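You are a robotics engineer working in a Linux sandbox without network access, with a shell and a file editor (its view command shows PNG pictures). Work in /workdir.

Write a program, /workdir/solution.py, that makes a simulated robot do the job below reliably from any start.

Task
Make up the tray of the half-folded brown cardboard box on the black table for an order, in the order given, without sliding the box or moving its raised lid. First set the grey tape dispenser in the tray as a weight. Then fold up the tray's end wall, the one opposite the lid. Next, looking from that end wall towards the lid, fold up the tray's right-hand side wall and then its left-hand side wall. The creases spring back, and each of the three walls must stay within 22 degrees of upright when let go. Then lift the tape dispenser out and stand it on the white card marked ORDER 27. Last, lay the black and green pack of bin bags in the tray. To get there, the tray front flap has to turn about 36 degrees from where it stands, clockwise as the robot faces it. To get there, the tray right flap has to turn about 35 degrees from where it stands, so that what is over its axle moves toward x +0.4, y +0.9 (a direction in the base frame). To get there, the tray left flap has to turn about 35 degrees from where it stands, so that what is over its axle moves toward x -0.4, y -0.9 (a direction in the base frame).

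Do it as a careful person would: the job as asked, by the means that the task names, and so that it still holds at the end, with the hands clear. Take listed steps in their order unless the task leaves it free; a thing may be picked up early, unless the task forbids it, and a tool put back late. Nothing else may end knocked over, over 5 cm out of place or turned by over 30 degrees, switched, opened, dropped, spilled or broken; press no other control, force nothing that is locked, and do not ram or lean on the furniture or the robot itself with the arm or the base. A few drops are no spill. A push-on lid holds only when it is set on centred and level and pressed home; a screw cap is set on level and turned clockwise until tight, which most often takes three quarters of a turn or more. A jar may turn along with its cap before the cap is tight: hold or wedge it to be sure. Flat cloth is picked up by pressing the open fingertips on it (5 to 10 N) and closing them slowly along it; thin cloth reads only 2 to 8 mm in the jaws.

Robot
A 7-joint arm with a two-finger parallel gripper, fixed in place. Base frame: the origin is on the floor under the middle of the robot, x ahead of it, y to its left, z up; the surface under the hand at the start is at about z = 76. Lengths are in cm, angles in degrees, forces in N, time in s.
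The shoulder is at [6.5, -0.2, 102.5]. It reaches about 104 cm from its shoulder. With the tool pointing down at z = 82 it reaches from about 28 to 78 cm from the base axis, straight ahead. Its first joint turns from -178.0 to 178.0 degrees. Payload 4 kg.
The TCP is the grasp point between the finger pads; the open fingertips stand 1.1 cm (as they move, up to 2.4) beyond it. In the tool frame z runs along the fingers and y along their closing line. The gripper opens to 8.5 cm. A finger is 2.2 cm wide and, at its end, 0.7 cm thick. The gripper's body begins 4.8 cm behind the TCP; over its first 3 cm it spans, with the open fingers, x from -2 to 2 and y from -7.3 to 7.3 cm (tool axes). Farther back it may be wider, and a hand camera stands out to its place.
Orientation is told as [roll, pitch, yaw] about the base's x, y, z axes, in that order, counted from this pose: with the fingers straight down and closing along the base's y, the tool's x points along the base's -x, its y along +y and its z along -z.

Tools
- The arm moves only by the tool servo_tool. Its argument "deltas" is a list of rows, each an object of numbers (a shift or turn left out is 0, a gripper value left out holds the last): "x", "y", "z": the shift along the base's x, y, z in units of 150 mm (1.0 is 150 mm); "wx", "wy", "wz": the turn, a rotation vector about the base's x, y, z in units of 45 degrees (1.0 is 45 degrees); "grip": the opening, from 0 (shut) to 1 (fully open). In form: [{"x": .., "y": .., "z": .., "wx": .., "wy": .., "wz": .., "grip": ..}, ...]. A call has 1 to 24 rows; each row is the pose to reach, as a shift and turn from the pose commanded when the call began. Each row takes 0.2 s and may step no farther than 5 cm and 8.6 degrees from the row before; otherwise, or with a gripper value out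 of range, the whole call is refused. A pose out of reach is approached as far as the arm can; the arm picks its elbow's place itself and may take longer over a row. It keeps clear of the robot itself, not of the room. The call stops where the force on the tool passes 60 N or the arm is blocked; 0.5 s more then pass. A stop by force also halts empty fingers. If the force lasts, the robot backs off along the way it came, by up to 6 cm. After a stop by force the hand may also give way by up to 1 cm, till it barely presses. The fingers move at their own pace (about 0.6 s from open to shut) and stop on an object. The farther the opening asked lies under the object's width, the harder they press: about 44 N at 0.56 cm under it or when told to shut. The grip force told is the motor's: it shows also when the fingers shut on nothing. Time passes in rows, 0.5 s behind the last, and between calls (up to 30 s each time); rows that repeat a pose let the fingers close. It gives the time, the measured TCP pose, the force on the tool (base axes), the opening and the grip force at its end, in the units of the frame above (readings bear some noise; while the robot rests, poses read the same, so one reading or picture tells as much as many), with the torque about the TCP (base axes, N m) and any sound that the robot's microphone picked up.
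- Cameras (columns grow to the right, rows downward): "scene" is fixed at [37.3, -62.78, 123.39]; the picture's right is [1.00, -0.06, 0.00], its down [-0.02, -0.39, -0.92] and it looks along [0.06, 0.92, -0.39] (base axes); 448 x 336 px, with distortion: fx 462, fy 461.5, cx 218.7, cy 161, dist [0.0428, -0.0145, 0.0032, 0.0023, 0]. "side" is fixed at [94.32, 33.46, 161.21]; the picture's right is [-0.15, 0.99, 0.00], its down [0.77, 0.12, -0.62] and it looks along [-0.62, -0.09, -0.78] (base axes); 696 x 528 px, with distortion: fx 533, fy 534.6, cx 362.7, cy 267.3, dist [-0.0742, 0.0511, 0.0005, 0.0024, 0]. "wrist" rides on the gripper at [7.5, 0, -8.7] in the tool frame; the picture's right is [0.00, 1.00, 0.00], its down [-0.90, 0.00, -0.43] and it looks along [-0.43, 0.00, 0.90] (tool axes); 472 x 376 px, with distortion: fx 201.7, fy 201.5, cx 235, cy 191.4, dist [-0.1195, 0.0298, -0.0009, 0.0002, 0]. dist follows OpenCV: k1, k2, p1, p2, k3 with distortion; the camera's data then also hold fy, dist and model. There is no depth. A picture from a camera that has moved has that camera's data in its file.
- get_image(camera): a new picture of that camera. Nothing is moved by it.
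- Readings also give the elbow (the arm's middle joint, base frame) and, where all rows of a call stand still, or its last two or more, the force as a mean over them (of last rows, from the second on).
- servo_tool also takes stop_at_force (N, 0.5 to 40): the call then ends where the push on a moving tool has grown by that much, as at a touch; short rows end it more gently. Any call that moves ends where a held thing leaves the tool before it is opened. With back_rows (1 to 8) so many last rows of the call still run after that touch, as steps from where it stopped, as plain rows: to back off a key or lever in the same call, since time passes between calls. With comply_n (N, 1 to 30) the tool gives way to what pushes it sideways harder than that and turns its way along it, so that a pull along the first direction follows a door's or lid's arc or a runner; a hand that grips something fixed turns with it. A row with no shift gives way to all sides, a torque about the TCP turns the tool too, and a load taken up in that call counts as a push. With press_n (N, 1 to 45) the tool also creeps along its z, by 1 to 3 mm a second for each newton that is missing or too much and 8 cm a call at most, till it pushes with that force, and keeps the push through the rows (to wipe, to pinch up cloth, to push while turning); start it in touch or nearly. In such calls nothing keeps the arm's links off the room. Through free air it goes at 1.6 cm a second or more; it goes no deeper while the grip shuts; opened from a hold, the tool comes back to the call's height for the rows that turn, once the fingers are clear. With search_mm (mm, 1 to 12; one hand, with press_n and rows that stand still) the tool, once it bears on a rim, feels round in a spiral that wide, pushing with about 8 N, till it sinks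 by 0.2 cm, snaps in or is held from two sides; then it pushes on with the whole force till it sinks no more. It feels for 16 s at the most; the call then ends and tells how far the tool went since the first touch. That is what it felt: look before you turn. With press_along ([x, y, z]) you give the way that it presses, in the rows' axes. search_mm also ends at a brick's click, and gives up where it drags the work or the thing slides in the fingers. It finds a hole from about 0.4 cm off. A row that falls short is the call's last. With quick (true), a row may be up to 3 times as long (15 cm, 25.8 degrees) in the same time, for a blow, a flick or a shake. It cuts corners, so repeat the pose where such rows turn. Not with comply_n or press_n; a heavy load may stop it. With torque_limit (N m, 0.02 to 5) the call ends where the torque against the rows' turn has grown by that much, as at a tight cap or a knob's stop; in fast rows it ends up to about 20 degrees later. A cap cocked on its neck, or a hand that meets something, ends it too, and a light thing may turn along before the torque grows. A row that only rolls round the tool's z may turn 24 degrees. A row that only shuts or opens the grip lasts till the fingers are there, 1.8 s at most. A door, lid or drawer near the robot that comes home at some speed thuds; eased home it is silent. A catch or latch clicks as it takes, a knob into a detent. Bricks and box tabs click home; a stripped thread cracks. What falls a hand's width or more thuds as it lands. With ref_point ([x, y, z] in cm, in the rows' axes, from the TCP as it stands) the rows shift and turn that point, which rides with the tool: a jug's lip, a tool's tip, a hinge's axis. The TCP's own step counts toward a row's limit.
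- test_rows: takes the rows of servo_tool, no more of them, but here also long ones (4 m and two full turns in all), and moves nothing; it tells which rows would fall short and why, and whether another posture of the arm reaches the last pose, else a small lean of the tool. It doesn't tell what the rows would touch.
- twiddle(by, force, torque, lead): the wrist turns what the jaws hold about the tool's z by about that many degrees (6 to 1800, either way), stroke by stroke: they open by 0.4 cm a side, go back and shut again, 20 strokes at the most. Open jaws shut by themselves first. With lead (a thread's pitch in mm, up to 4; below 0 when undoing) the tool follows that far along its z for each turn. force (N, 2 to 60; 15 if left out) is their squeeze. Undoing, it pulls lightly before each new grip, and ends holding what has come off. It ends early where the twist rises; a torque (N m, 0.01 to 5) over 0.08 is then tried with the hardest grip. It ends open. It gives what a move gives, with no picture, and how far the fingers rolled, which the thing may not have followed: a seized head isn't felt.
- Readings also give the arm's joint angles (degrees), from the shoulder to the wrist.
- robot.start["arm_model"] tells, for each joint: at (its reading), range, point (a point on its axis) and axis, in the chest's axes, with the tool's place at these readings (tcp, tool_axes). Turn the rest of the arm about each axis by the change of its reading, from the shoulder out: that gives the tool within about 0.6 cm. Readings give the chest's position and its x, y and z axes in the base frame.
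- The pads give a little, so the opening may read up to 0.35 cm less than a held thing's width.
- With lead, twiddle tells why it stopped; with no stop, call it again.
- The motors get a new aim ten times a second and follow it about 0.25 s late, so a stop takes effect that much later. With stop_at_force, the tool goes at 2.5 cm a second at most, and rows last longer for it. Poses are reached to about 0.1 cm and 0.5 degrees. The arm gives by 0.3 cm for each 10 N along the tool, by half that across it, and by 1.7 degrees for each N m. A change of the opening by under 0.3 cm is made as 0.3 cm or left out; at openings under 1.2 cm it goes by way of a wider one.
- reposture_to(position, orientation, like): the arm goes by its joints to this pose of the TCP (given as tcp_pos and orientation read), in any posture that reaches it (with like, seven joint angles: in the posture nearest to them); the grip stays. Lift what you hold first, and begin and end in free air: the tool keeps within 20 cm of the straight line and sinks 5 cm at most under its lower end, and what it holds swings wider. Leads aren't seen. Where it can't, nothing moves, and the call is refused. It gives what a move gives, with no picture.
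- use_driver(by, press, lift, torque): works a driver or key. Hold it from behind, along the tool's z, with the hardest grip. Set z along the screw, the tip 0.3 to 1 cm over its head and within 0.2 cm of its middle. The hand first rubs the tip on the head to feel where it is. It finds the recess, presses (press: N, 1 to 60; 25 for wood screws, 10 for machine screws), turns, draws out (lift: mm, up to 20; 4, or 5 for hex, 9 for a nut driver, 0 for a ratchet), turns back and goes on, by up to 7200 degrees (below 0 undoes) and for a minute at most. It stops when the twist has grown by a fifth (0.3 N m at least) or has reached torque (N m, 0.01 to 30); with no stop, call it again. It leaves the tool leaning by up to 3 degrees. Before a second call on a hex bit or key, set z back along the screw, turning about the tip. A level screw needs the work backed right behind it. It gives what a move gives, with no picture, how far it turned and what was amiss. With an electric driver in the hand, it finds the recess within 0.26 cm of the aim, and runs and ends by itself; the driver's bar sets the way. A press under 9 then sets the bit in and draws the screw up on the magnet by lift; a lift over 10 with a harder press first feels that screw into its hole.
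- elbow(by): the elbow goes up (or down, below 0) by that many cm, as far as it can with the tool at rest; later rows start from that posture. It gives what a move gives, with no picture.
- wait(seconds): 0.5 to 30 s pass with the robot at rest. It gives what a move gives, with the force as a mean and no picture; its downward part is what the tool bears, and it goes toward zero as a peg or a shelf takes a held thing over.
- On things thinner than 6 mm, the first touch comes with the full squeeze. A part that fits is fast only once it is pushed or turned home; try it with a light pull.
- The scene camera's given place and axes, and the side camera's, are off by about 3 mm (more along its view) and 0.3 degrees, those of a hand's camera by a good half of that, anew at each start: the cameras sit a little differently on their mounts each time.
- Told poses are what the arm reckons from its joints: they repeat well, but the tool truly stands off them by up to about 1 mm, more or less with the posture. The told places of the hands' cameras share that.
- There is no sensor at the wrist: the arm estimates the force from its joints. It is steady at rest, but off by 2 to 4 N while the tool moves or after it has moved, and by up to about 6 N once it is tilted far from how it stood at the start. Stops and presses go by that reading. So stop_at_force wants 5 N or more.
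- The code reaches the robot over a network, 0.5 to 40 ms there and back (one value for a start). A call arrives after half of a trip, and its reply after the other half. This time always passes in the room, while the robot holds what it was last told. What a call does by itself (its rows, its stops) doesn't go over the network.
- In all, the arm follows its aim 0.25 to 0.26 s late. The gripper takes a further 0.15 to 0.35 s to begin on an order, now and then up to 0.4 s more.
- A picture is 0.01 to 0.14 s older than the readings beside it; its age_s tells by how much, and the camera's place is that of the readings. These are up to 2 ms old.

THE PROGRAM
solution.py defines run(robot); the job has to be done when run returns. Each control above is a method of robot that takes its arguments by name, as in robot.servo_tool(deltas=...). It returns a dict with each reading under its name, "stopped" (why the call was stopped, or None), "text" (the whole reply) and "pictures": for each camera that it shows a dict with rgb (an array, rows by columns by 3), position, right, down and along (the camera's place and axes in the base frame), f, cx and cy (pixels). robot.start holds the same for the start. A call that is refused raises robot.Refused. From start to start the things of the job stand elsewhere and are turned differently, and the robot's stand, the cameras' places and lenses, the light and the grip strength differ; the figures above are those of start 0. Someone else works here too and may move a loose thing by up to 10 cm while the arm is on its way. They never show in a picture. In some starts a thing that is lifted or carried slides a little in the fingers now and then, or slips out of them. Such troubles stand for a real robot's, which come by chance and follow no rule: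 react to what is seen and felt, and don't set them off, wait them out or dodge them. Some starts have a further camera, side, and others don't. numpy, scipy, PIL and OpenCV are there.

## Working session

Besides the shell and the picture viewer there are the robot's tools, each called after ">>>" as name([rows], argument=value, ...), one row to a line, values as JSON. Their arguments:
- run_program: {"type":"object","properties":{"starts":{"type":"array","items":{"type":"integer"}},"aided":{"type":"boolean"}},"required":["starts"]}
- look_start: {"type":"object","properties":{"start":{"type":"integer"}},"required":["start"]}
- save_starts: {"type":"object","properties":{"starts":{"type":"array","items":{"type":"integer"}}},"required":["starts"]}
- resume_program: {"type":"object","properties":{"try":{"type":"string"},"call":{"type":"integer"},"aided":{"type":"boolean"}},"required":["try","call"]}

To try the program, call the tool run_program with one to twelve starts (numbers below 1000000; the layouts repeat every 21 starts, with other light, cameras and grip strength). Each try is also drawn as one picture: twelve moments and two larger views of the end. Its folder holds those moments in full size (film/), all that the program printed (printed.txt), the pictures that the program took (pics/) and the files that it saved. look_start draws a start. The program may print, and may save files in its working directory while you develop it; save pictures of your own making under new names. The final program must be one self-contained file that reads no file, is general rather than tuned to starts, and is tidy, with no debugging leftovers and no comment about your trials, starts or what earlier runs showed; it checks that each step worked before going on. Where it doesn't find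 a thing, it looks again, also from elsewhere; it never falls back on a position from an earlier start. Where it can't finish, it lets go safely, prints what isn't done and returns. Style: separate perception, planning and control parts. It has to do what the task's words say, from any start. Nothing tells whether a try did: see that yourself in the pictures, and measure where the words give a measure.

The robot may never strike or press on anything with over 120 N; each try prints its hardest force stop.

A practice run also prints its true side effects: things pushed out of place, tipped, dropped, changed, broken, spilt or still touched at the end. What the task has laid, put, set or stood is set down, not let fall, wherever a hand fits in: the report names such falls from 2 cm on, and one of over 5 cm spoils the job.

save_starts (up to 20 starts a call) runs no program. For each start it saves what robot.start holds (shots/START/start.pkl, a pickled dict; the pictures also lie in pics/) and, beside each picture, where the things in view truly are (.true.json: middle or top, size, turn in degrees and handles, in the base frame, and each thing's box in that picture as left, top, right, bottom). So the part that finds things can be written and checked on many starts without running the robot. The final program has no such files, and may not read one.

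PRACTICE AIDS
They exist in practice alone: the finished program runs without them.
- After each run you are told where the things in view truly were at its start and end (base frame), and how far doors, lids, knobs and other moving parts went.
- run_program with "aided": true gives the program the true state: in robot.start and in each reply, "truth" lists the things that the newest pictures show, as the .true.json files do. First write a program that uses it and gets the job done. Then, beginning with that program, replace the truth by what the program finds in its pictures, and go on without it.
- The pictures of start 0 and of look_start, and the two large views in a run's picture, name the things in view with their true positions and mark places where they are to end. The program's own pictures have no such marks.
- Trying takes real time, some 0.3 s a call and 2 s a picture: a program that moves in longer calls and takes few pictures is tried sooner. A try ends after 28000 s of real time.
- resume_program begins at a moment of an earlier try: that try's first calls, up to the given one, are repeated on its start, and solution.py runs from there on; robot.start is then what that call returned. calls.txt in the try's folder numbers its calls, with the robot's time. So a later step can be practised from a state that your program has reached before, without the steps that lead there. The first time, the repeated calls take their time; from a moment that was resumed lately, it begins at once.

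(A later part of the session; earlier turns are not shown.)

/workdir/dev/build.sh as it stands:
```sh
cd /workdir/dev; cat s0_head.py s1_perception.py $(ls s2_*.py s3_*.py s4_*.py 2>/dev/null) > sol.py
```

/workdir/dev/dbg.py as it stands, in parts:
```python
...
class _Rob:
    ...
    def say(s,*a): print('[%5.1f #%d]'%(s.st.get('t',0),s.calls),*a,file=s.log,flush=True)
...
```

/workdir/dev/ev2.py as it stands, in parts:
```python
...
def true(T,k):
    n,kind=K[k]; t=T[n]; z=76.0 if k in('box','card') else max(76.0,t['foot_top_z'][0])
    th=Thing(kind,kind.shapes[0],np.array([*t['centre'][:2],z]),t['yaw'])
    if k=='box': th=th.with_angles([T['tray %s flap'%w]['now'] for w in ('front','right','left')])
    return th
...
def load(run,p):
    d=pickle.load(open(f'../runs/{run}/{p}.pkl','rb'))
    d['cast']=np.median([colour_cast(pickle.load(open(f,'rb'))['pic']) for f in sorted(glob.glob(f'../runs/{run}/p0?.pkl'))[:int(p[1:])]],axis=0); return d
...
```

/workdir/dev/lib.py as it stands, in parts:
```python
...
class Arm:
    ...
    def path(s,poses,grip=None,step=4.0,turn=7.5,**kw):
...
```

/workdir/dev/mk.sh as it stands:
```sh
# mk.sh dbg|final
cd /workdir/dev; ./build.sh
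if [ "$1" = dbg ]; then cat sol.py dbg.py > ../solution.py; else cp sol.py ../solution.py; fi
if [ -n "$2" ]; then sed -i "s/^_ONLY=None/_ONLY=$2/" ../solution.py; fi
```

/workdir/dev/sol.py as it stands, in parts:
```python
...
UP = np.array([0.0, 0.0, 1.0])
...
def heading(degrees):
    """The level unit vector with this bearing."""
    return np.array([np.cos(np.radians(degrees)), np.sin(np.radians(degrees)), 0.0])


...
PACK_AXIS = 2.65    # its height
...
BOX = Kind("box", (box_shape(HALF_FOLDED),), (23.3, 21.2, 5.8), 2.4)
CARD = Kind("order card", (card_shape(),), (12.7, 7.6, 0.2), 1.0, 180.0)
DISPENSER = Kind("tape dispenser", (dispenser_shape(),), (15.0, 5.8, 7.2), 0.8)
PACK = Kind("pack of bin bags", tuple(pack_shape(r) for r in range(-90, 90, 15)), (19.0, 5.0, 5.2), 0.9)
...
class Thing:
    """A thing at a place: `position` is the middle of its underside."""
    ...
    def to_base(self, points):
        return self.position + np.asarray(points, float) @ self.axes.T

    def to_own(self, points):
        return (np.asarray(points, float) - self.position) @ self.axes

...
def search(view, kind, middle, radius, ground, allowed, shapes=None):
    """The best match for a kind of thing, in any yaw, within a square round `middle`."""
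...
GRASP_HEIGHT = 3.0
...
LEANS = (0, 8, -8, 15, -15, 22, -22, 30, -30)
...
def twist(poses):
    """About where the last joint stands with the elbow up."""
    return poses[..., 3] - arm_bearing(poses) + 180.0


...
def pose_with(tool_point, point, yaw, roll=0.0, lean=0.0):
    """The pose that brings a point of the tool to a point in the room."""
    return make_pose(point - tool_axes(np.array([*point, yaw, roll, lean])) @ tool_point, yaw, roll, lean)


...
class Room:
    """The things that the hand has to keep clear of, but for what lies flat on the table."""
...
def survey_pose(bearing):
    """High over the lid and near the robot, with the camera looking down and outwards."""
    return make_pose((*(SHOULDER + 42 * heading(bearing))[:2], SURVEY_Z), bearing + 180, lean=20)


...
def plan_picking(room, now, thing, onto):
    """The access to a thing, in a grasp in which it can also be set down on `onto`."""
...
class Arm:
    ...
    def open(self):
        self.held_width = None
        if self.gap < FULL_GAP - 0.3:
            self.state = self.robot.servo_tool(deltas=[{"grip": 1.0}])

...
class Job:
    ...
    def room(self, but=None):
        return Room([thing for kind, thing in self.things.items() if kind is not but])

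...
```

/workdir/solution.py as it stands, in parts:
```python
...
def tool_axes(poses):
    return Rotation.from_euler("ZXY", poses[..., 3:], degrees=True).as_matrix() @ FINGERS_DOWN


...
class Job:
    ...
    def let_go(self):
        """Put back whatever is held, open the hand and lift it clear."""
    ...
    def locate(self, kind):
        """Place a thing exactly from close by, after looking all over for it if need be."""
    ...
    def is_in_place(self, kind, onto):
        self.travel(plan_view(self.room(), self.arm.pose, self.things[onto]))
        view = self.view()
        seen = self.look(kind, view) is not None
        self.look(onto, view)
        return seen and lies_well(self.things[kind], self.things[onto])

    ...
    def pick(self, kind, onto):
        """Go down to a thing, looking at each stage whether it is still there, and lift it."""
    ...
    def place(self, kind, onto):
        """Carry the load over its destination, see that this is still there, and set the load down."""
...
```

View /workdir/view/b.png

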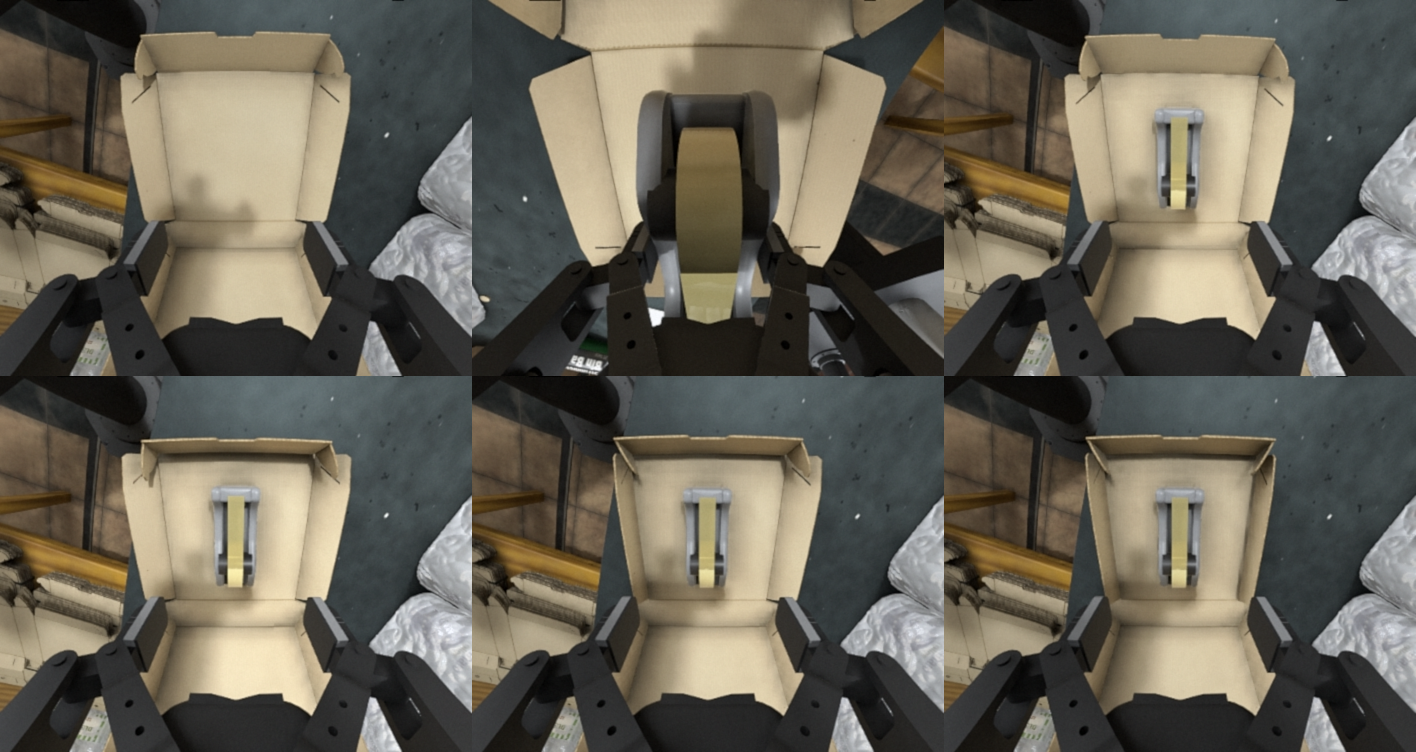

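```bash
cd /workdir && cat dev/dbg.py; cat dev/sm.sh; ls runs | wc -l; ls runs/022_start47 | head -50; head -30 runs/022_start47/log.txt
```

```text
# ---- development wrapper (never part of the final program) ----
import pickle as _pk, time as _tm
_NAMES={BOX:'half-folded box',CARD:'order card',DISPENSER:'tape dispenser',PACK:'roll of bin bags'}
class _Rob:
    def __init__(s,r):
        s.r=r; s.start=r.start; s.Refused=r.Refused; s.truth={}; s.st=r.start; s.n=0; s.log=open('log.txt','w'); s.pos={}; s.calls=0; s.take(r.start)
    def say(s,*a): print('[%5.1f #%d]'%(s.st.get('t',0),s.calls),*a,file=s.log,flush=True)
    def take(s,st):
        if 'tcp_pos' in st: s.st=st
        for t in st.get('truth') or []: s.truth[t['name']]=t
        job=_J[0] if _J else None
        for k,n in _NAMES.items():
            t=s.truth.get(n)
            if not t: continue
            c=np.array(t['centre']); o=s.pos.get(n); held=job and job.load and job.load[0].kind is k
            if held:
                p=job.arm.pose.copy(); p[:3]=s.st['tcp_pos']; rel=(c-p[:3])@turn(UP,s.st['orientation'][2]); o=s.pos.get('rel')
                if o is None or np.linalg.norm(rel-o[0])>0.3 or abs(t['tilt']-o[1])>2: s.say('INHAND',n[:6],rel.round(1),'tilt',t['tilt'],'gap',s.st['finger_gap'],'at',c); s.pos['rel']=(rel,t['tilt'])
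            elif o is not None and np.linalg.norm(c-o)>(0.15 if k is BOX else 0.5): s.say('MOVED',n[:6],o,'->',c,t['yaw'],t['tilt'],'tcp',s.st['tcp_pos'])
            if held or n not in s.pos or np.linalg.norm(c-s.pos[n])>(0.15 if k is BOX else 0.5): s.pos[n]=c
        if not(job and job.load): s.pos.pop('rel',None)
        return st
    def __getattr__(s,name):
        def f(**kw):
            st=getattr(s.r,name)(**kw); s.calls+=1; s.take(st)
            if name=='get_image':
                s.n+=1; job=_J[0]
                _pk.dump({'pic':st['pictures'][kw['camera']],'truth':dict(s.truth),'tcp':s.st['tcp_pos'],'ori':s.st['orientation'],'gap':s.st['finger_gap'],'t':s.st['t'],
                          'known':{k.name:(t.position,t.yaw,t.angles,k.shapes.index(t.shape) if t.shape in k.shapes else 0) for k,t in job.known().items()}},open('p%02d.pkl'%s.n,'wb'))
            elif st.get('stopped'): s.say('stop',st['stopped'][:70],st['tcp_pos'],'F',st['wrist_force'])
            return st
        return f
_J=[]
_find,_find_box,_run,_move=find,find_box,run,Arm.move
def _report(kind,th,dt):
    r=_J[0].arm.robot; t=r.truth.get(_NAMES[kind]); e=''
    if th and t:
        d=(th.position-np.array(t['centre']))@turn(UP,t['yaw']); e='err %.1f %.1f %.0f'%(d[0],d[1],wrap(th.yaw-t['yaw'],kind.period))+(' roll %d tilt %d'%(th.shape.roll,t['tilt']) if kind is PACK else '')
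    r.say('p%02d'%r.n,kind.name[:9],'%.2f'%th.score if th else None,e or (th and (th.position.round(1),round(th.yaw))),'h %.0f'%(r.st['tcp_pos'][2]-76),'%.1fs'%dt)
def find(view,kind,*a):
    t=_tm.process_time(); th=_find(view,kind,*a)
    if kind is not BOX: _report(kind,th,_tm.process_time()-t)
    return th
def find_box(*a):
    t=_tm.process_time(); th=_find_box(*a); _report(BOX,th,_tm.process_time()-t); return th
def _mv(s,goal,step=4.0,force=None):
    try: return _move(s,goal,step,force)
    finally: s.robot.say('  mv',np.round(goal,1).tolist(),step,force or '',*(['flaps',[s.robot.truth.get('tray %s'%w,{}).get('now') for w in ('front flap','right flap','left flap','right corner tab','left corner tab')],'at',((np.array(s.state['tcp_pos'])-s.robot.truth['half-folded box']['centre'])@turn(UP,s.robot.truth['half-folded box']['yaw'])).round(1),s.state['wrist_force']] if s.gap<1 else ['j',np.round(s.state['joint angles']).astype(int).tolist()]))
Arm.move=_mv
_mw=Job.measure_walls
def _mw2(s,*i):
    a=_mw(s,*i); r=s.arm.robot; r.say("WALL",i,[float(x) for x in a],[r.truth.get('tray %s flap'%w,{}).get('now') for w in ('front','right','left')]); return a
Job.measure_walls=_mw2
_init=Job.__init__
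def _init2(s,robot): _init(s,robot); _J.append(s)
Job.__init__=_init2
_ONLY=None
_steps=Job.steps
def _steps2(s):
    st=_steps(s)
    if not _ONLY: return st
    def walls():
        T=s.arm.robot.truth; s.things[BOX]=s.things[BOX].with_angles([80.,88.,88.]) if _ONLY[0]>4 else s.things[BOX]
    return [st[0],('walls',walls)]+[st[i] for i in _ONLY]
Job.steps=_steps2
def run(robot):
    _run(_Rob(robot))
# sm.sh RUN : anomalies only
for d in /workdir/runs/$1_start*; do echo "== $(basename $d) $(tr '\n' ' ' < $d/printed.txt | cut -c1-300)"; grep -E "MOVED|left the|passed|blocked|INHAND" $d/log.txt | grep -v "INHAND.*\[ *-\?0\.[0-9]* *-\?0\.[0-9]* *-\?0\.[0-9]* *\] tilt [0-4] " | grep -v "INHAND tape.*tilt [0-2] gap 5" | cut -c1-130; grep WALL $d/log.txt | sed -E 's/.*WALL \(([0-9, ]*)\) (.*) (\[.*\])/\3/' | tr '\n' ' '; echo; done
66
calls.txt
film
film.png
log.txt
p01.pkl
p02.pkl
p03.pkl
p04.pkl
p05.pkl
p06.pkl
p07.pkl
p08.pkl
p09.pkl
p10.pkl
p11.pkl
p12.pkl
p13.pkl
p14.pkl
p15.pkl
p16.pkl
p17.pkl
p18.pkl
p19.pkl
p20.pkl
p21.pkl
p22.pkl
pics
printed.txt
solution.py
[  1.4 #1]   mv [51.0, 19.6, 114.0, 0.0, 0.0, -0.1] 4.0  j [7, 28, -33, 56, 15, 99, 146]
[ 11.5 #3]   mv [27.0, 36.4, 114.0, -120.0, 0.0, 20.0] 4.0  j [32, 1, -28, 92, 0, 68, 0]
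[ 13.7 #5]   mv [44.1, 17.7, 114.0, -155.0, 0.0, 20.0] 4.0  j [15, 0, -10, 92, 0, 67, 1]
[ 16.5 #7]   mv [47.4, -7.3, 114.0, -190.0, 0.0, 20.0] 4.0  j [-2, 0, 7, 93, 1, 68, -1]
[ 16.5 #8] p03 box 0.50 err -0.4 0.5 0 h 38 1.1s
[ 16.5 #8] p03 box 0.48 err 0.3 0.3 -0 h 38 1.2s
[ 16.5 #8] p03 box 0.52 err 0.7 -0.7 0 h 38 1.2s
[ 16.5 #8] p03 order car 0.83 err 0.4 0.2 0 h 38 0.5s
[ 16.5 #8] p03 order car 0.84 err 0.5 -0.1 -0 h 38 0.5s
[ 16.5 #8] p03 order car 0.79 err -0.5 -92.2 -6 h 38 0.7s
[ 16.5 #8] p03 tape disp 0.57 err 26.6 14.2 -52 h 38 2.5s
[ 16.5 #8] p03 tape disp 0.58 err -12.6 55.2 94 h 38 2.2s
[ 16.5 #8] p03 tape disp 0.75 err 0.5 -0.3 -1 h 38 2.6s
[ 16.5 #8] p03 pack of b 0.59 err 0.7 0.1 0 roll 0 tilt 2 h 38 4.4s
[ 16.5 #8] p03 pack of b 0.57 err 0.8 -0.7 -1 roll -15 tilt 2 h 38 4.0s
[ 16.5 #8] p03 pack of b 0.34 err 8.5 -84.4 -141 roll 30 tilt 2 h 38 4.7s
[ 48.1 #9]   mv [50.8, 30.0, 97.8, -25.0, 0.0, 0.0] 4.0  j [22, 36, -21, 71, 13, 76, 112]
[ 48.1 #10] p04 box 0.51 err -0.1 0.1 -0 h 22 1.9s
[ 53.2 #11]   mv [56.3, 15.8, 106.6, -52.8, -0.1, 0.1] 4.0  j [10, 32, -15, 61, 8, 88, 104]
[ 56.1 #12]   mv [67.3, 3.5, 104.3, -108.2, -0.0, 0.0] 4.0  j [2, 46, -2, 37, 1, 97, 68]
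[ 57.4 #13]   mv [72.9, 5.4, 93.2, -135.9, 0.0, 0.0] 4.0  j [5, 58, 3, 33, -2, 89, 40]
[ 57.4 #14] p05 tape disp 0.68 err -0.2 0.1 -180 h 17 0.7s
[ 62.6 #15] MOVED tape d [71.4  6.4 79.6] -> [68.   2.1 79.6] 44.0 0 tcp [74.01, 9.15, 85.19]
[ 62.6 #15]   mv [74.0, 9.1, 85.2, -135.0, 0.0, 0.0] 0.5 8.0 j [8, 64, 2, 36, -2, 81, 38]
[ 62.6 #16] p06 tape disp 0.65 err 0.6 0.1 1 h 9 0.7s
[ 65.6 #17]   mv [74.0, 9.2, 89.0, -135.1, 0.0, -0.2] 0.5 15.0 j [8, 62, 2, 31, -2, 86, 38]
[ 70.0 #18]   mv [70.2, -3.9, 103.2, -80.1, 0.0, -0.1] 4.0  j [-5, 53, -6, 25, 5, 102, 102]
[ 72.9 #19]   mv [58.5, 7.1, 107.4, -25.1, 0.0, 0.0] 4.0  j [-1, 32, -17, 60, 9, 90, 141]
[ 74.8 #20]   mv [50.5, 31.1, 97.4, -25.1, 0.0, 0.0] 4.0  j [24, 36, -20, 71, 12, 75, 111]
[ 74.8 #21] p07 box 0.50 err -0.2 0.1 -0 h 21 1.7s
```

```bash
cd /workdir && grep -H "MOVED" runs/0{13,14,18,22}_start*/log.txt | grep -v half-f | sed -E 's/runs\///; s/\/log.txt//' | cut -c1-150; echo; grep -H "left the" runs/0{13,14,18,22}_start*/log.txt | sed -E 's/runs\///; s/\/log.txt//' | cut -c1-170
```

```text
014_start11:[207.0 #90] MOVED roll o [22.7 62.2 78.6] -> [17.4 53.7 78.6] 45.0 2 tcp [23.26, 62.56, 83.13]
014_start16:[239.8 #105] MOVED roll o [33.3 65.7 78.6] -> [27.7 57.5 78.6] 46.0 2 tcp [32.25, 64.49, 83.14]
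014_start16:[301.9 #139] MOVED roll o [23.5 61.8 78.4] -> [25.2 60.3 78.5] 49.0 63 tcp [28.21, 58.34, 88.0]
018_start28:[ 53.6 #14] MOVED tape d [82.   2.9 79.6] -> [84.9  9.1 79.6] 47.0 0 tcp [77.71, -1.3, 85.09]
018_start28:[231.7 #97] MOVED order  [38.2 45.3 76.1] -> [28.6 51.1 76.1] 139.0 180 tcp [46.06, 38.87, 88.14]
018_start28:[270.8 #117] MOVED tape d [44.1 38.4 80.2] -> [44.9 38.6 79.7] -78.0 1 tcp [43.83, 39.8, 85.56]
022_start41:[ 55.2 #14] MOVED tape d [75.   2.9 79.6] -> [79.2 -4.7 79.6] 48.0 0 tcp [71.52, -0.73, 85.24]
022_start42:[208.8 #92] MOVED roll o [22.7 62.2 78.6] -> [13.2 60.3 78.6] 37.0 2 tcp [22.78, 62.06, 83.2]
022_start46:[ 59.5 #15] MOVED tape d [71.4  6.4 79.6] -> [77.3 12.7 79.6] 45.0 0 tcp [74.14, 9.41, 85.05]
022_start47:[ 62.6 #15] MOVED tape d [71.4  6.4 79.6] -> [68.   2.1 79.6] 44.0 0 tcp [74.01, 9.15, 85.19]
022_start48:[ 60.6 #15] MOVED tape d [64.3 -0.7 79.6] -> [69.7 -2.9 79.6] 46.0 0 tcp [67.78, 3.01, 85.28]
022_start51:[213.2 #92] MOVED roll o [40.4 65.7 78.6] -> [45.4 63.8 78.6] 44.0 2 tcp [39.96, 65.5, 83.24]

013_start2:[205.0 #87] stop stopped in row 6: the held thing left the tool; the commanded pose is  [43.68, 30.53, 88.21] F [-0.7, 0.9, -0.8]
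014_start16:[174.7 #75] stop stopped in row 5: the held thing left the tool; the commanded pose is  [55.04, 27.15, 85.51] F [2.2, -1.1, 0.5]
014_start16:[270.8 #121] stop stopped in row 1: the held thing left the tool; the commanded pose is  [29.53, 57.05, 88.05] F [0.6, -0.4, 0.2]
014_start16:[300.0 #138] stop stopped in row 6: the held thing left the tool; the commanded pose is  [28.19, 58.34, 88.01] F [0.4, -0.2, 0.0]
018_start28:[231.7 #97] stop stopped in row 11: the held thing left the tool; the commanded pose is [46.06, 38.87, 88.14] F [0.1, 3.3, 0.5]
018_start28:[268.9 #116] stop stopped in row 5: the held thing left the tool; the commanded pose is  [43.99, 39.83, 85.77] F [3.0, 2.5, 0.0]
022_start47:[102.9 #34] stop stopped in row 5: the held thing left the tool; the commanded pose is  [51.89, 1.34, 88.07] F [0.0, 0.2, 2.9]
022_start48:[ 95.5 #33] stop stopped in row 6: the held thing left the tool; the commanded pose is  [69.33, -2.59, 87.86] F [0.7, -0.2, -0.4]
```

```bash
cd /workdir/dev && cat > evs.py <<'E'
# which grasp options would rescue the failing moved-dispenser cases
import sol
from sol import *
import sys,time
np.set_printoptions(precision=1,suppress=True,linewidth=200)
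rng=np.random.default_rng(int(sys.argv[1])); N=int(sys.argv[2])
def mkgrasps(leans,offs):
    def g(thing):
        o=[]
        for h,l,a in itertools.product((0,180),leans,offs):
            o.append((0.1*abs(l)+0.3*a*a,pose_with((GRASP_HEIGHT-PACK_AXIS)*UP,thing.to_base((a,0,PACK_AXIS)),thing.yaw+h,0,l)))
        return sorted(o,key=lambda x:x[0])
    return g
V={'base':mkgrasps(LEANS,(0,)),'l38':mkgrasps(LEANS+(38,-38),(0,)),'l45':mkgrasps(LEANS+(38,-38,45,-45),(0,)),'l38o1.5':mkgrasps(LEANS+(38,-38),(0,-1.5,1.5)),'l38o3':mkgrasps(LEANS+(38,-38),(0,-3,3)),'l30o5.5':mkgrasps(LEANS,(0,-5.5,5.5))}
for it in range(N):
    off=np.array([[0,0],[10.6,3.5],[7.1,7.1],[17.7,3.5],[3.5,-3.5],[-3.5,3.5],[7.1,0],[0,7.1],[17.7,3.5]][rng.integers(9)])
    mk=lambda k,x,y,yaw:Thing(k,k.shapes[len(k.shapes)//2],np.array([x+off[0],y+off[1],76.]),yaw)
    W={BOX:mk(BOX,44.5,23.3,-25),CARD:mk(CARD,20.5,41.7,45),PACK:mk(PACK,22.7,62.2,45)}
    while True:
        d=heading(rng.uniform(0,360))*rng.uniform(4,10); D=mk(DISPENSER,64.3+d[0],-.7+d[1],45+rng.uniform(-12,12))
        gap=Room([W[BOX]]).tree.query(D.to_base(D.shape.cloud))[0].min(); q=W[BOX].to_own(D.position)
        if d@heading(45)>-6 and gap>1.5 and (q[0]>21 or q[1]<-14): break
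    W[DISPENSER]=D; room=lambda but=None:Room([t for k,t in W.items() if k is not but]); now=survey_pose(0)
    res={}
    for n,g in V.items():
        sol.grasps=g
        try: a=plan_picking(room(DISPENSER),now,D,W[BOX]); res[n]='%.0f/%.1f'%(a.hold[5],a.room)
        except Mishap: res[n]='-'
        if n=='base' and res[n]!='-': break
    else: print(off,D.position[:2],q[:2],'yaw %.0f gap %.1f'%(D.yaw,gap),res,flush=True)
E
export OMP_NUM_THREADS=1; (timeout 500 python evs.py 1 70 > /tmp/a.txt &  timeout 500 python evs.py 2 70 > /tmp/b.txt; wait); cat /tmp/a.txt /tmp/b.txt; cd ..; python - <<'E'
import json,glob,collections
c=collections.Counter()
for n in range(21):
    for f in glob.glob('shots/%d/pics/*scene.true.json'%n):
        d=json.load(open(f)); d=d if isinstance(d,list) else d.get('things',d)
        for t in d:
            if t['name']=='half-folded box': c[tuple(round(x) for x in t['centre'][:2])]+=1
print(sorted(c.items()))
E
```

```text
[ 3.5 -3.5] [63.5 -1.2] [ 22.9 -12.5] yaw 39 gap 1.7 {'base': '-', 'l38': '-', 'l45': '-', 'l38o1.5': '30/-0.4', 'l38o3': '30/0.5', 'l30o5.5': '30/1.8'}
[17.7  3.5] [81.2  7.7] [25.3 -9.3] yaw 56 gap 3.6 {'base': '-', 'l38': '-', 'l45': '-', 'l38o1.5': '38/-0.4', 'l38o3': '30/0.4', 'l30o5.5': '22/1.9'}
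[17.7  3.5] [90.   7.3] [33.4 -6. ] yaw 54 gap 10.4 {'base': '-', 'l38': '-', 'l45': '45/3.0', 'l38o1.5': '38/3.0', 'l38o3': '38/3.0', 'l30o5.5': '30/3.0'}
[17.7  3.5] [80.9  8. ] [24.9 -9.1] yaw 48 gap 2.8 {'base': '-', 'l38': '-', 'l45': '-', 'l38o1.5': '-', 'l38o3': '-', 'l30o5.5': '22/0.8'}
[0 0] [61.1  1.7] [ 24.1 -12.5] yaw 39 gap 2.8 {'base': '-', 'l38': '-', 'l45': '-', 'l38o1.5': '38/0.2', 'l38o3': '30/1.0', 'l30o5.5': '22/1.7'}
[17.7  3.5] [87.2 -3. ] [ 35.3 -16.4] yaw 52 gap 14.4 {'base': '-', 'l38': '38/3.0', 'l45': '38/3.0', 'l38o1.5': '38/3.0', 'l38o3': '38/3.0', 'l30o5.5': '30/3.0'}
[17.7  3.5] [82.2  8.3] [26.  -8.3] yaw 35 gap 1.8 {'base': '-', 'l38': '-', 'l45': '-', 'l38o1.5': '-', 'l38o3': '-', 'l30o5.5': '-'}
[17.7  3.5] [79.7  8.2] [23.7 -9.5] yaw 47 gap 1.6 {'base': '-', 'l38': '-', 'l45': '-', 'l38o1.5': '-', 'l38o3': '-', 'l30o5.5': '-22/0.6'}
[ 3.5 -3.5] [64.7 -1.5] [ 24.1 -12.2] yaw 35 gap 2.5 {'base': '-', 'l38': '-', 'l45': '-', 'l38o1.5': '-15/0.0', 'l38o3': '-8/0.3', 'l30o5.5': '0/1.1'}
[17.7  3.5] [80.3  6.6] [ 25.  -10.7] yaw 53 gap 3.4 {'base': '-', 'l38': '-', 'l45': '45/-0.5', 'l38o1.5': '38/0.2', 'l38o3': '30/1.1', 'l30o5.5': '22/2.0'}
[0.  7.1] [61.8 10.5] [ 24.1 -10.7] yaw 42 gap 2.1 {'base': '-', 'l38': '-', 'l45': '-', 'l38o1.5': '-', 'l38o3': '-15/-0.1', 'l30o5.5': '22/0.8'}
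[17.7  3.5] [87.6  4.3] [32.5 -9.7] yaw 55 gap 10.5 {'base': '-', 'l38': '38/3.0', 'l45': '38/3.0', 'l38o1.5': '38/3.0', 'l38o3': '38/3.0', 'l30o5.5': '30/3.0'}
[17.7  3.5] [90.9  5.3] [35.1 -7.3] yaw 46 gap 11.4 {'base': '-', 'l38': '38/3.0', 'l45': '38/3.0', 'l38o1.5': '38/3.0', 'l38o3': '38/3.0', 'l30o5.5': '30/3.0'}
[17.7  3.5] [89.2 -1.5] [ 36.5 -14.3] yaw 54 gap 15.2 {'base': '-', 'l38': '-', 'l45': '-', 'l38o1.5': '-', 'l38o3': '-', 'l30o5.5': '-'}
[17.7  3.5] [90.   5.8] [34.1 -7.3] yaw 42 gap 9.9 {'base': '-', 'l38': '38/3.0', 'l45': '38/3.0', 'l38o1.5': '30/3.0', 'l38o3': '38/3.0', 'l30o5.5': '22/3.0'}
[10.6  3.5] [76.4 11.5] [25.7 -4.9] yaw 42 gap 1.5 {'base': '-', 'l38': '-', 'l45': '-', 'l38o1.5': '8/-0.5', 'l38o3': '-', 'l30o5.5': '15/0.2'}
[7.1 0. ] [69.3  5.1] [23.8 -9. ] yaw 48 gap 1.6 {'base': '-', 'l38': '-', 'l45': '-', 'l38o1.5': '-', 'l38o3': '-', 'l30o5.5': '-22/0.4'}
[((41, 27), 1), ((44, 23), 3), ((44, 30), 3), ((48, 20), 2), ((48, 27), 1), ((52, 23), 2), ((52, 30), 2), ((55, 20), 1), ((55, 27), 4), ((62, 27), 2)]
```

```bash
cd /workdir && cat > dev/e6.py <<'E'

_VAR=[None]
def grasps(thing):
    L,A=_VAR[0]; o=[]
    for h,l in itertools.product((0,180),(L,-L)):
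        hold=pose_with((GRASP_HEIGHT-PACK_AXIS)*UP,thing.to_base((A,0,PACK_AXIS)),thing.yaw+h,0,l)
        if (-tool_axes(hold)[:,2]@thing.axes)[0]<=0: o.append((0,hold))
    return o
def _steps3(s):
    def go(v,onto):
        _VAR[0]=v; s.arm.robot.say('VARIANT',v)
        try:
            s.locate(onto); s.pick(DISPENSER,onto); s.place(DISPENSER,onto); print(v,s.is_in_place(DISPENSER,onto))
        except Mishap as m: print(v,m); s.let_go()
    return [('s',s.survey)]+[('x',partial(go,v,o)) for v,o in (((38,0),BOX),((0,-5.5),CARD),((0,3),BOX),((0,5.5),CARD))]
Job.steps=_steps3
E
bash dev/mk.sh dbg; cat dev/e6.py >> solution.py
```

```text
(no output)
```

>>> run_program(starts=[9], aided=true)

```text
start 9: the program ran to its end; ended at 99 s after 41 calls; force stops 0; side effects: none; picture: runs/024_start9/film.png
truly, at the start (base frame, cm): tape dispenser middle [82.0, 2.9, 79.6], turned 45.0 degrees; half-folded box middle [62.2, 26.9, 76.1], turned -25.0 degrees; tray front flap middle [50.2, 32.5, 78.4], turned to 54.0 degrees (shut 90.0, open 0.0); tray right flap middle [56.6, 16.1, 78.4], turned to 55.0 degrees (shut 90.0, open 0.0); tray left flap middle [66.9, 38.2, 78.4], turned to 55.0 degrees (shut 90.0, open 0.0); order card middle [38.2, 45.3, 76.1], turned 45.0 degrees; roll of bin bags middle [40.4, 65.7, 78.6], turned 45.0 degrees; lid right corner tab middle [73.5, 9.6, 100.7], turned to 85.4 degrees (shut 85.0, open 0.0); lid right flap middle [72.3, 8.7, 88.5], turned to 73.0 degrees (shut 73.0, open 0.0); lid right back tab middle [70.3, 9.1, 77.6], turned to 87.7 degrees (shut 88.0, open 0.0); lid front flap middle [78.9, 19.1, 100.0], turned to 74.0 degrees (shut 74.0, open 0.0); tray right corner tab middle [46.5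, 22.6, 79.8], turned to 81.0 degrees (shut 90.0, open 0.0); tray right flap middle [68.2, -28.6, 64.3], turned to 16.5 degrees (shut 90.0, open 0.0); tray right flap middle [67.9, -28.6, 63.8], turned to 9.6 degrees (shut 90.0, open 0.0); tray right flap middle [67.9, -28.4, 63.4], turned to 5.7 degrees (shut 90.0, open 0.0); tray right flap middle [67.8, -28.4, 63.1], turned to 2.7 degrees (shut 90.0, open 0.0)
truly, at the end (base frame, cm): tape dispenser middle [61.7, 27.1, 79.8], turned -25.0 degrees; half-folded box middle [62.2, 26.9, 76.1], turned -25.0 degrees; tray front flap middle [50.1, 32.5, 78.4], turned to 53.9 degrees (shut 90.0, open 0.0); tray right flap middle [56.6, 16.1, 78.4], turned to 54.9 degrees (shut 90.0, open 0.0); tray left flap middle [66.9, 38.2, 78.4], turned to 54.9 degrees (shut 90.0, open 0.0); order card middle [38.2, 45.3, 76.1], turned 45.0 degrees; roll of bin bags middle [40.4, 65.7, 78.6], turned 45.0 degrees; lid right corner tab middle [73.5, 9.6, 100.7], turned to 85.4 degrees (shut 85.0, open 0.0); tray right corner tab middle [46.5, 22.6, 79.8], turned to 81.0 degrees (shut 90.0, open 0.0); lid front flap middle [78.8, 19.1, 100.0], turned to 74.0 degrees (shut 74.0, open 0.0); lid right flap middle [72.3, 8.7, 88.5], turned to 73.0 degrees (shut 73.0, open 0.0); lid left corner tab middle [82.7, 29.4, 100.7], turned to 85.4 degrees (shut 85.0, open 0.0); lid top flap middle [79.9, 18.6, 87.4], turned to 82.0 degrees (shut 82.0, open 0.0); tray left corner tab middle [55.5, 42.2, 79.7], turned to 64.0 degrees (shut 90.0, open 0.0); lid right back tab middle [70.3, 9.1, 77.6], turned to 87.7 degrees (shut 88.0, open 0.0)
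truly, parts that move: tray front flap turns from 90 (shut) to 0 (open) degrees: 54 at the start, 53.9 to 54 on the way, 53.9 at the end; tray right flap turns from 90 (shut) to 0 (open) degrees: 55 at the start, 55 to 55 on the way, 55 at the end; tray left flap turns from 90 (shut) to 0 (open) degrees: 55 at the start, 54.9 to 55 on the way, 54.9 at the end; lid right corner tab turns from 85 (shut) to 0 (open) degrees: 85.4 at the start, 85.4 to 85.4 on the way, 85.4 at the end; lid right flap turns from 73 (shut) to 0 (open) degrees: 73 at the start, 73 to 73 on the way, 73 at the end; lid right back tab turns from 88 (shut) to 0 (open) degrees: 87.7 at the start, 87.7 to 87.7 on the way, 87.7 at the end; lid front flap turns from 74 (shut) to 0 (open) degrees: 74 at the start, 74 to 74 on the way, 74 at the end; tray right corner tab turns from 90 (shut) to 0 (open) degrees: 81 at the start, -0.1 to 81 on the way, 81 at the end
(38, 0) the arm fell short of its aim
(0, -5.5) the arm fell short of its aim
(0, 3) the arm fell short of its aim
(0, 5.5) the arm fell short of its aim
Done.
```

```bash
cd /workdir && grep -E "VARIANT|INHAND|MOVED|stop" runs/024_start9/log.txt | cut -c1-160
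```

```text
[ 15.0 #8] VARIANT (38, 0)
[ 57.0 #17] stop stopped in row 16: the force on the tool changed by as much as was ask [81.92, 2.94, 79.15] F [0.0, 0.0, 0.4]
[ 62.0 #21] INHAND tape d [-0.  -0.   0.5] tilt 0 gap 5.8 at [82.   1.8 88.1]
[ 76.7 #26] stop stopped in row 19: the force on the tool changed by as much as was ask [61.67, 27.17, 79.35] F [0.8, 1.5, -3.9]
[ 77.7 #27] stop stopped in row 3: the force on the tool changed by as much as was aske [61.65, 27.21, 79.33] F [1.6, 1.6, -1.8]
[ 88.7 #33] VARIANT (0, -5.5)
[ 91.0 #35] VARIANT (0, 3)
[ 93.0 #37] VARIANT (0, 5.5)
```

```bash
cd /workdir && sed -n '/VARIANT (38/,$p' runs/024_start9/log.txt | grep -v p03 | cut -c1-170
```

```text
[ 15.0 #8] VARIANT (38, 0)
[ 41.1 #9]   mv [61.5, 27.5, 97.8, -24.8, 0.0, 0.0] 4.0  j [15, 51, -34, 46, 25, 89, 117]
[ 41.1 #10] p04 box 0.58 err -0.4 0.1 0 h 22 1.5s
[ 44.9 #11]   mv [60.5, 7.6, 94.7, -79.9, -0.0, 19.1] 4.0  j [-19, 44, -32, 70, 2, 73, 94]
[ 47.1 #12]   mv [75.5, -4.3, 91.4, -135.2, 0.0, 38.0] 4.0  j [-31, 51, -27, 70, -16, 45, 71]
[ 47.1 #13] p05 tape disp 0.78 err 0.3 0.0 -0 h 15 0.6s
[ 51.5 #14]   mv [78.6, -0.4, 85.1, -135.2, 0.0, 38.0] 0.5 8.0 j [-26, 58, -27, 68, -16, 38, 71]
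[ 51.5 #15] p06 tape disp 0.81 err 0.1 0.1 0 h 9 0.5s
[ 52.9 #16]   mv [78.6, -0.4, 85.1, -135.0, 0.0, 38.0] 0.5 8.0 j [-26, 58, -27, 68, -16, 38, 71]
[ 57.0 #17] stop stopped in row 16: the force on the tool changed by as much as was ask [81.92, 2.94, 79.15] F [0.0, 0.0, 0.4]
[ 57.0 #17]   mv [82.0, 3.1, 78.9, -135.0, 0.0, 38.0] 0.5 8.0 j [-20, 66, -25, 61, -15, 34, 70]
[ 57.9 #18]   mv [82.0, 3.1, 78.9, -135.0, 0.0, 38.0] 0.5 8.0 j [-20, 66, -25, 61, -15, 35, 69]
[ 57.9 #19] p07 tape disp 0.81 err 0.6 0.1 -1 h 3 0.5s
[ 62.0 #21] INHAND tape d [-0.  -0.   0.5] tilt 0 gap 5.8 at [82.   1.8 88.1]
[ 62.0 #21]   mv [82.0, 1.6, 87.9, -135.0, 0.0, 38.0] 1.5  j [-21, 60, -24, 57, -15, 44, 66]
[ 66.4 #22]   mv [63.8, -1.5, 87.9, -169.8, -0.1, 38.0] 4.0  j [-24, 34, -23, 114, -29, -3, 48]
[ 68.5 #23]   mv [53.7, 11.2, 88.1, -204.9, 0.0, 38.0] 4.0  j [30, 28, -3, 121, -102, -33, 54]
[ 70.8 #24]   mv [61.7, 27.2, 88.1, -204.9, 0.0, 38.0] 4.0  j [36, 44, -11, 89, -119, -51, 70]
[ 70.8 #25] p08 box 0.59 err 0.1 0.3 -0 h 12 1.5s
[ 76.7 #26] stop stopped in row 19: the force on the tool changed by as much as was ask [61.67, 27.17, 79.35] F [0.8, 1.5, -3.9]
[ 76.7 #26]   mv [61.7, 27.2, 78.1, -204.9, 0.0, 38.0] 0.5 6.0 j [39, 52, -6, 91, -113, -43, 59]
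[ 77.7 #27] stop stopped in row 3: the force on the tool changed by as much as was aske [61.65, 27.21, 79.33] F [1.6, 1.6, -1.8]
[ 77.7 #27]   mv [61.7, 27.2, 78.1, -204.9, 0.0, 38.0] 0.5 6.0 j [39, 52, -6, 91, -113, -43, 59]
[ 81.5 #29]   mv [57.3, 29.3, 85.3, -204.9, 0.0, 38.0] 1.5  j [42, 44, -10, 93, -117, -50, 62]
[ 82.9 #30]   mv [52.8, 31.4, 91.6, -204.9, 0.0, 38.0] 2.5  j [45, 38, -14, 93, -123, -59, 65]
[ 87.2 #32]   mv [61.4, 27.6, 97.8, -25.1, 0.0, 0.0] 4.0  j [-8, 79, -113, 79, -95, -96, 175]
[ 88.7 #33]   mv [57.3, 29.4, 96.8, -110.1, 0.0, 18.2] 0.5 15.0 j [-6, 81, -120, 77, -91, -103, 176]
[ 88.7 #33] VARIANT (0, -5.5)
[ 89.4 #34]   mv [32.8, 43.2, 101.2, 25.1, 0.0, -8.0] 4.0  j [-6, 81, -120, 77, -91, -103, 176]
[ 91.0 #35]   mv [57.4, 29.3, 98.8, -110.1, 0.1, 18.2] 0.5 15.0 j [-4, 81, -123, 76, -89, -106, 175]
[ 91.0 #35] VARIANT (0, 3)
[ 91.7 #36]   mv [61.4, 27.6, 97.8, -25.1, 0.0, 0.0] 4.0  j [-4, 81, -123, 76, -89, -106, 175]
[ 93.0 #37]   mv [57.4, 29.2, 100.2, -110.6, 0.0, 18.3] 0.5 15.0 j [-4, 80, -123, 75, -90, -106, 175]
[ 93.0 #37] VARIANT (0, 5.5)
[ 93.8 #38]   mv [32.8, 43.2, 101.2, 25.1, 0.0, -8.0] 4.0  j [-3, 81, -125, 75, -89, -108, 175]
[ 95.1 #39]   mv [57.1, 29.2, 101.2, -110.6, -0.4, 18.1] 0.5 15.0 j [-4, 79, -124, 74, -92, -107, 175]
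[ 96.8 #40]   mv [57.1, 29.0, 102.4, -111.0, -0.9, 17.9] 0.5 15.0 j [1, 82, -135, 72, -82, -117, 175]
[ 98.7 #41]   mv [44.8, 16.2, 114.0, -157.4, 0.0, 20.0] 4.0  j [-32, 46, -119, 91, -121, -98, 127]
```

```bash
cd /workdir; python - <<'E'
import glob,re,numpy as np
rows=[]
for f in sorted(glob.glob('runs/0[12]*_start*/log.txt')):
    J=[];P=[]
    for l in open(f):
        m=re.search(r'mv (\[.*?\]).* j (\[.*\])',l)
        if m: P.append(eval(m.group(1))); J.append(eval(m.group(2)))
    if len(J)<5: continue
    J=np.array(J[1:]);P=np.array(P[1:]); i=J[:,5].argmin()
    import sys; sys.path.insert(0,'dev'); import sol
    d=J[:,6]-sol.twist(P)
    print(f.split('/')[1],'min j6',J[i].tolist(),'lean',P[i,5],'max|j5|',abs(J[:,4]).max(),'max|j3|',abs(J[:,2]).max(),'max|j7|',abs(J[:,6]).max(),'max dtw %.0f'%abs(d).max(), 'max j2',J[:,1].max())
E
```

```text
Traceback (most recent call last):
  File "<stdin>", line 11, in <module>
  File "/workdir/dev/sol.py", line 682, in twist
    return poses[..., 3] - arm_bearing(poses) + 180.0
                           ~~~~~~~~~~~^^^^^^^
  File "/workdir/dev/sol.py", line 676, in arm_bearing
    wrist = wrist_from_shoulder(poses)
  File "/workdir/dev/sol.py", line 672, in wrist_from_shoulder
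    return poses[..., :3] - HAND_LENGTH * tool_axes(poses)[..., 2] - SHOULDER
                                          ~~~~~~~~~^^^^^^^
  File "/workdir/dev/sol.py", line 668, in tool_axes
    return Rotation.from_euler("ZXY", poses[..., 3:], degrees=True).as_matrix() @ FINGERS_DOWN
           ~~~~~~~~~~~~~~~~~~~^^^^^^^^^^^^^^^^^^^^^^^^^^^^^^^^^^^^^
  File "scipy/spatial/transform/_rotation.pyx", line 1428, in scipy.spatial.transform._rotation.Rotation.from_euler
  File "scipy/spatial/transform/_rotation.pyx", line 541, in scipy.spatial.transform._rotation._format_angles
ValueError: Expected `angles` to be at most 2-dimensional with width equal to number of axes specified, got (57, 2) for shape
```

```bash
cd /workdir && cat > dev/jj.py <<'E'
import glob,re,numpy as np,sys
sys.path.insert(0,'/workdir/dev'); import sol
for f in sorted(sum((glob.glob('/workdir/runs/%s_start*/log.txt'%r) for r in sys.argv[1:]),[])):
    J=[];P=[]
    for l in open(f):
        m=re.search(r'mv (\[.*?\]).* j (\[.*\])',l)
        if m and len(eval(m.group(1)))==6: P.append(eval(m.group(1))); J.append(eval(m.group(2)))
    if len(J)<5: continue
    J=np.array(J[1:]);P=np.array(P[1:]); i=J[:,5].argmin()
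    d=J[:,6]-sol.twist(P)
    print(f.split('/')[3],'min j6',J[i].tolist(),'lean',P[i,5],'|j5|',abs(J[:,4]).max(),'|j3|',abs(J[:,2]).max(),'|j7|',abs(J[:,6]).max(),'dtw %.0f'%abs(d).max(), 'j2',J[:,1].max())
E
python dev/jj.py 017 018 021 022
```

```text
017_start16 min j6 [4, 46, -23, 100, -2, 19, 139] lean 0.0 |j5| 32 |j3| 36 |j7| 142 dtw 23 j2 58
018_start21 min j6 [28, 39, -5, 104, 5, 37, 119] lean 0.0 |j5| 29 |j3| 36 |j7| 143 dtw 26 j2 62
018_start22 min j6 [39, 25, 27, 112, -9, 40, -33] lean 8.0 |j5| 28 |j3| 38 |j7| 150 dtw 15 j2 69
018_start25 min j6 [43, 46, 10, 87, 0, 43, 119] lean -8.0 |j5| 37 |j3| 62 |j7| 151 dtw 28 j2 69
018_start26 min j6 [29, 47, -14, 87, 24, 45, 100] lean -8.0 |j5| 33 |j3| 48 |j7| 148 dtw 20 j2 73
018_start28 min j6 [22, 25, 22, 122, -37, 6, 25] lean 30.1 |j5| 49 |j3| 72 |j7| 153 dtw 38 j2 72
018_start34 min j6 [58, 37, -10, 110, 10, 34, -29] lean 0.0 |j5| 37 |j3| 50 |j7| 137 dtw 30 j2 63
018_start37 min j6 [37, 24, 25, 112, -8, 39, -34] lean 8.0 |j5| 24 |j3| 39 |j7| 126 dtw 17 j2 74
018_start38 min j6 [49, 38, 15, 109, -16, 36, 131] lean 0.0 |j5| 50 |j3| 64 |j7| 147 dtw 45 j2 64
021_start28 min j6 [57, 29, -25, 94, 44, 41, 119] lean -30.0 |j5| 44 |j3| 35 |j7| 136 dtw 33 j2 70
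022_start40 min j6 [62, 40, 0, 101, 0, 39, -18] lean 0.0 |j5| 30 |j3| 32 |j7| 147 dtw 20 j2 67
022_start41 min j6 [10, 25, 2, 108, -2, 38, 5] lean 8.1 |j5| 34 |j3| 45 |j7| 149 dtw 19 j2 73
022_start42 min j6 [37, 38, 9, 106, -9, 36, 132] lean 0.0 |j5| 43 |j3| 60 |j7| 148 dtw 39 j2 57
022_start43 min j6 [42, 48, 17, 86, -9, 43, 130] lean -8.0 |j5| 44 |j3| 72 |j7| 157 dtw 36 j2 67
022_start44 min j6 [40, 42, 2, 97, -2, 41, 117] lean 0.0 |j5| 37 |j3| 46 |j7| 147 dtw 32 j2 75
022_start45 min j6 [55, 41, -11, 101, 11, 39, -27] lean 0.0 |j5| 40 |j3| 47 |j7| 143 dtw 29 j2 70
022_start46 min j6 [51, 24, 42, 118, -17, 39, -26] lean 8.0 |j5| 28 |j3| 54 |j7| 152 dtw 23 j2 69
022_start47 min j6 [10, 14, -9, 114, 37, 31, 118] lean -30.0 |j5| 37 |j3| 74 |j7| 141 dtw 29 j2 64
022_start48 min j6 [18, 40, -18, 105, 19, 37, 107] lean 0.0 |j5| 35 |j3| 49 |j7| 136 dtw 31 j2 64
022_start49 min j6 [22, 28, 16, 107, -14, 32, 11] lean 15.0 |j5| 32 |j3| 55 |j7| 137 dtw 25 j2 72
022_start50 min j6 [31, 43, -3, 94, 3, 42, -60] lean 0.0 |j5| 52 |j3| 67 |j7| 143 dtw 42 j2 74
022_start51 min j6 [68, 27, 3, 94, 17, 33, 146] lean -30.0 |j5| 46 |j3| 78 |j7| 149 dtw 36 j2 72
```

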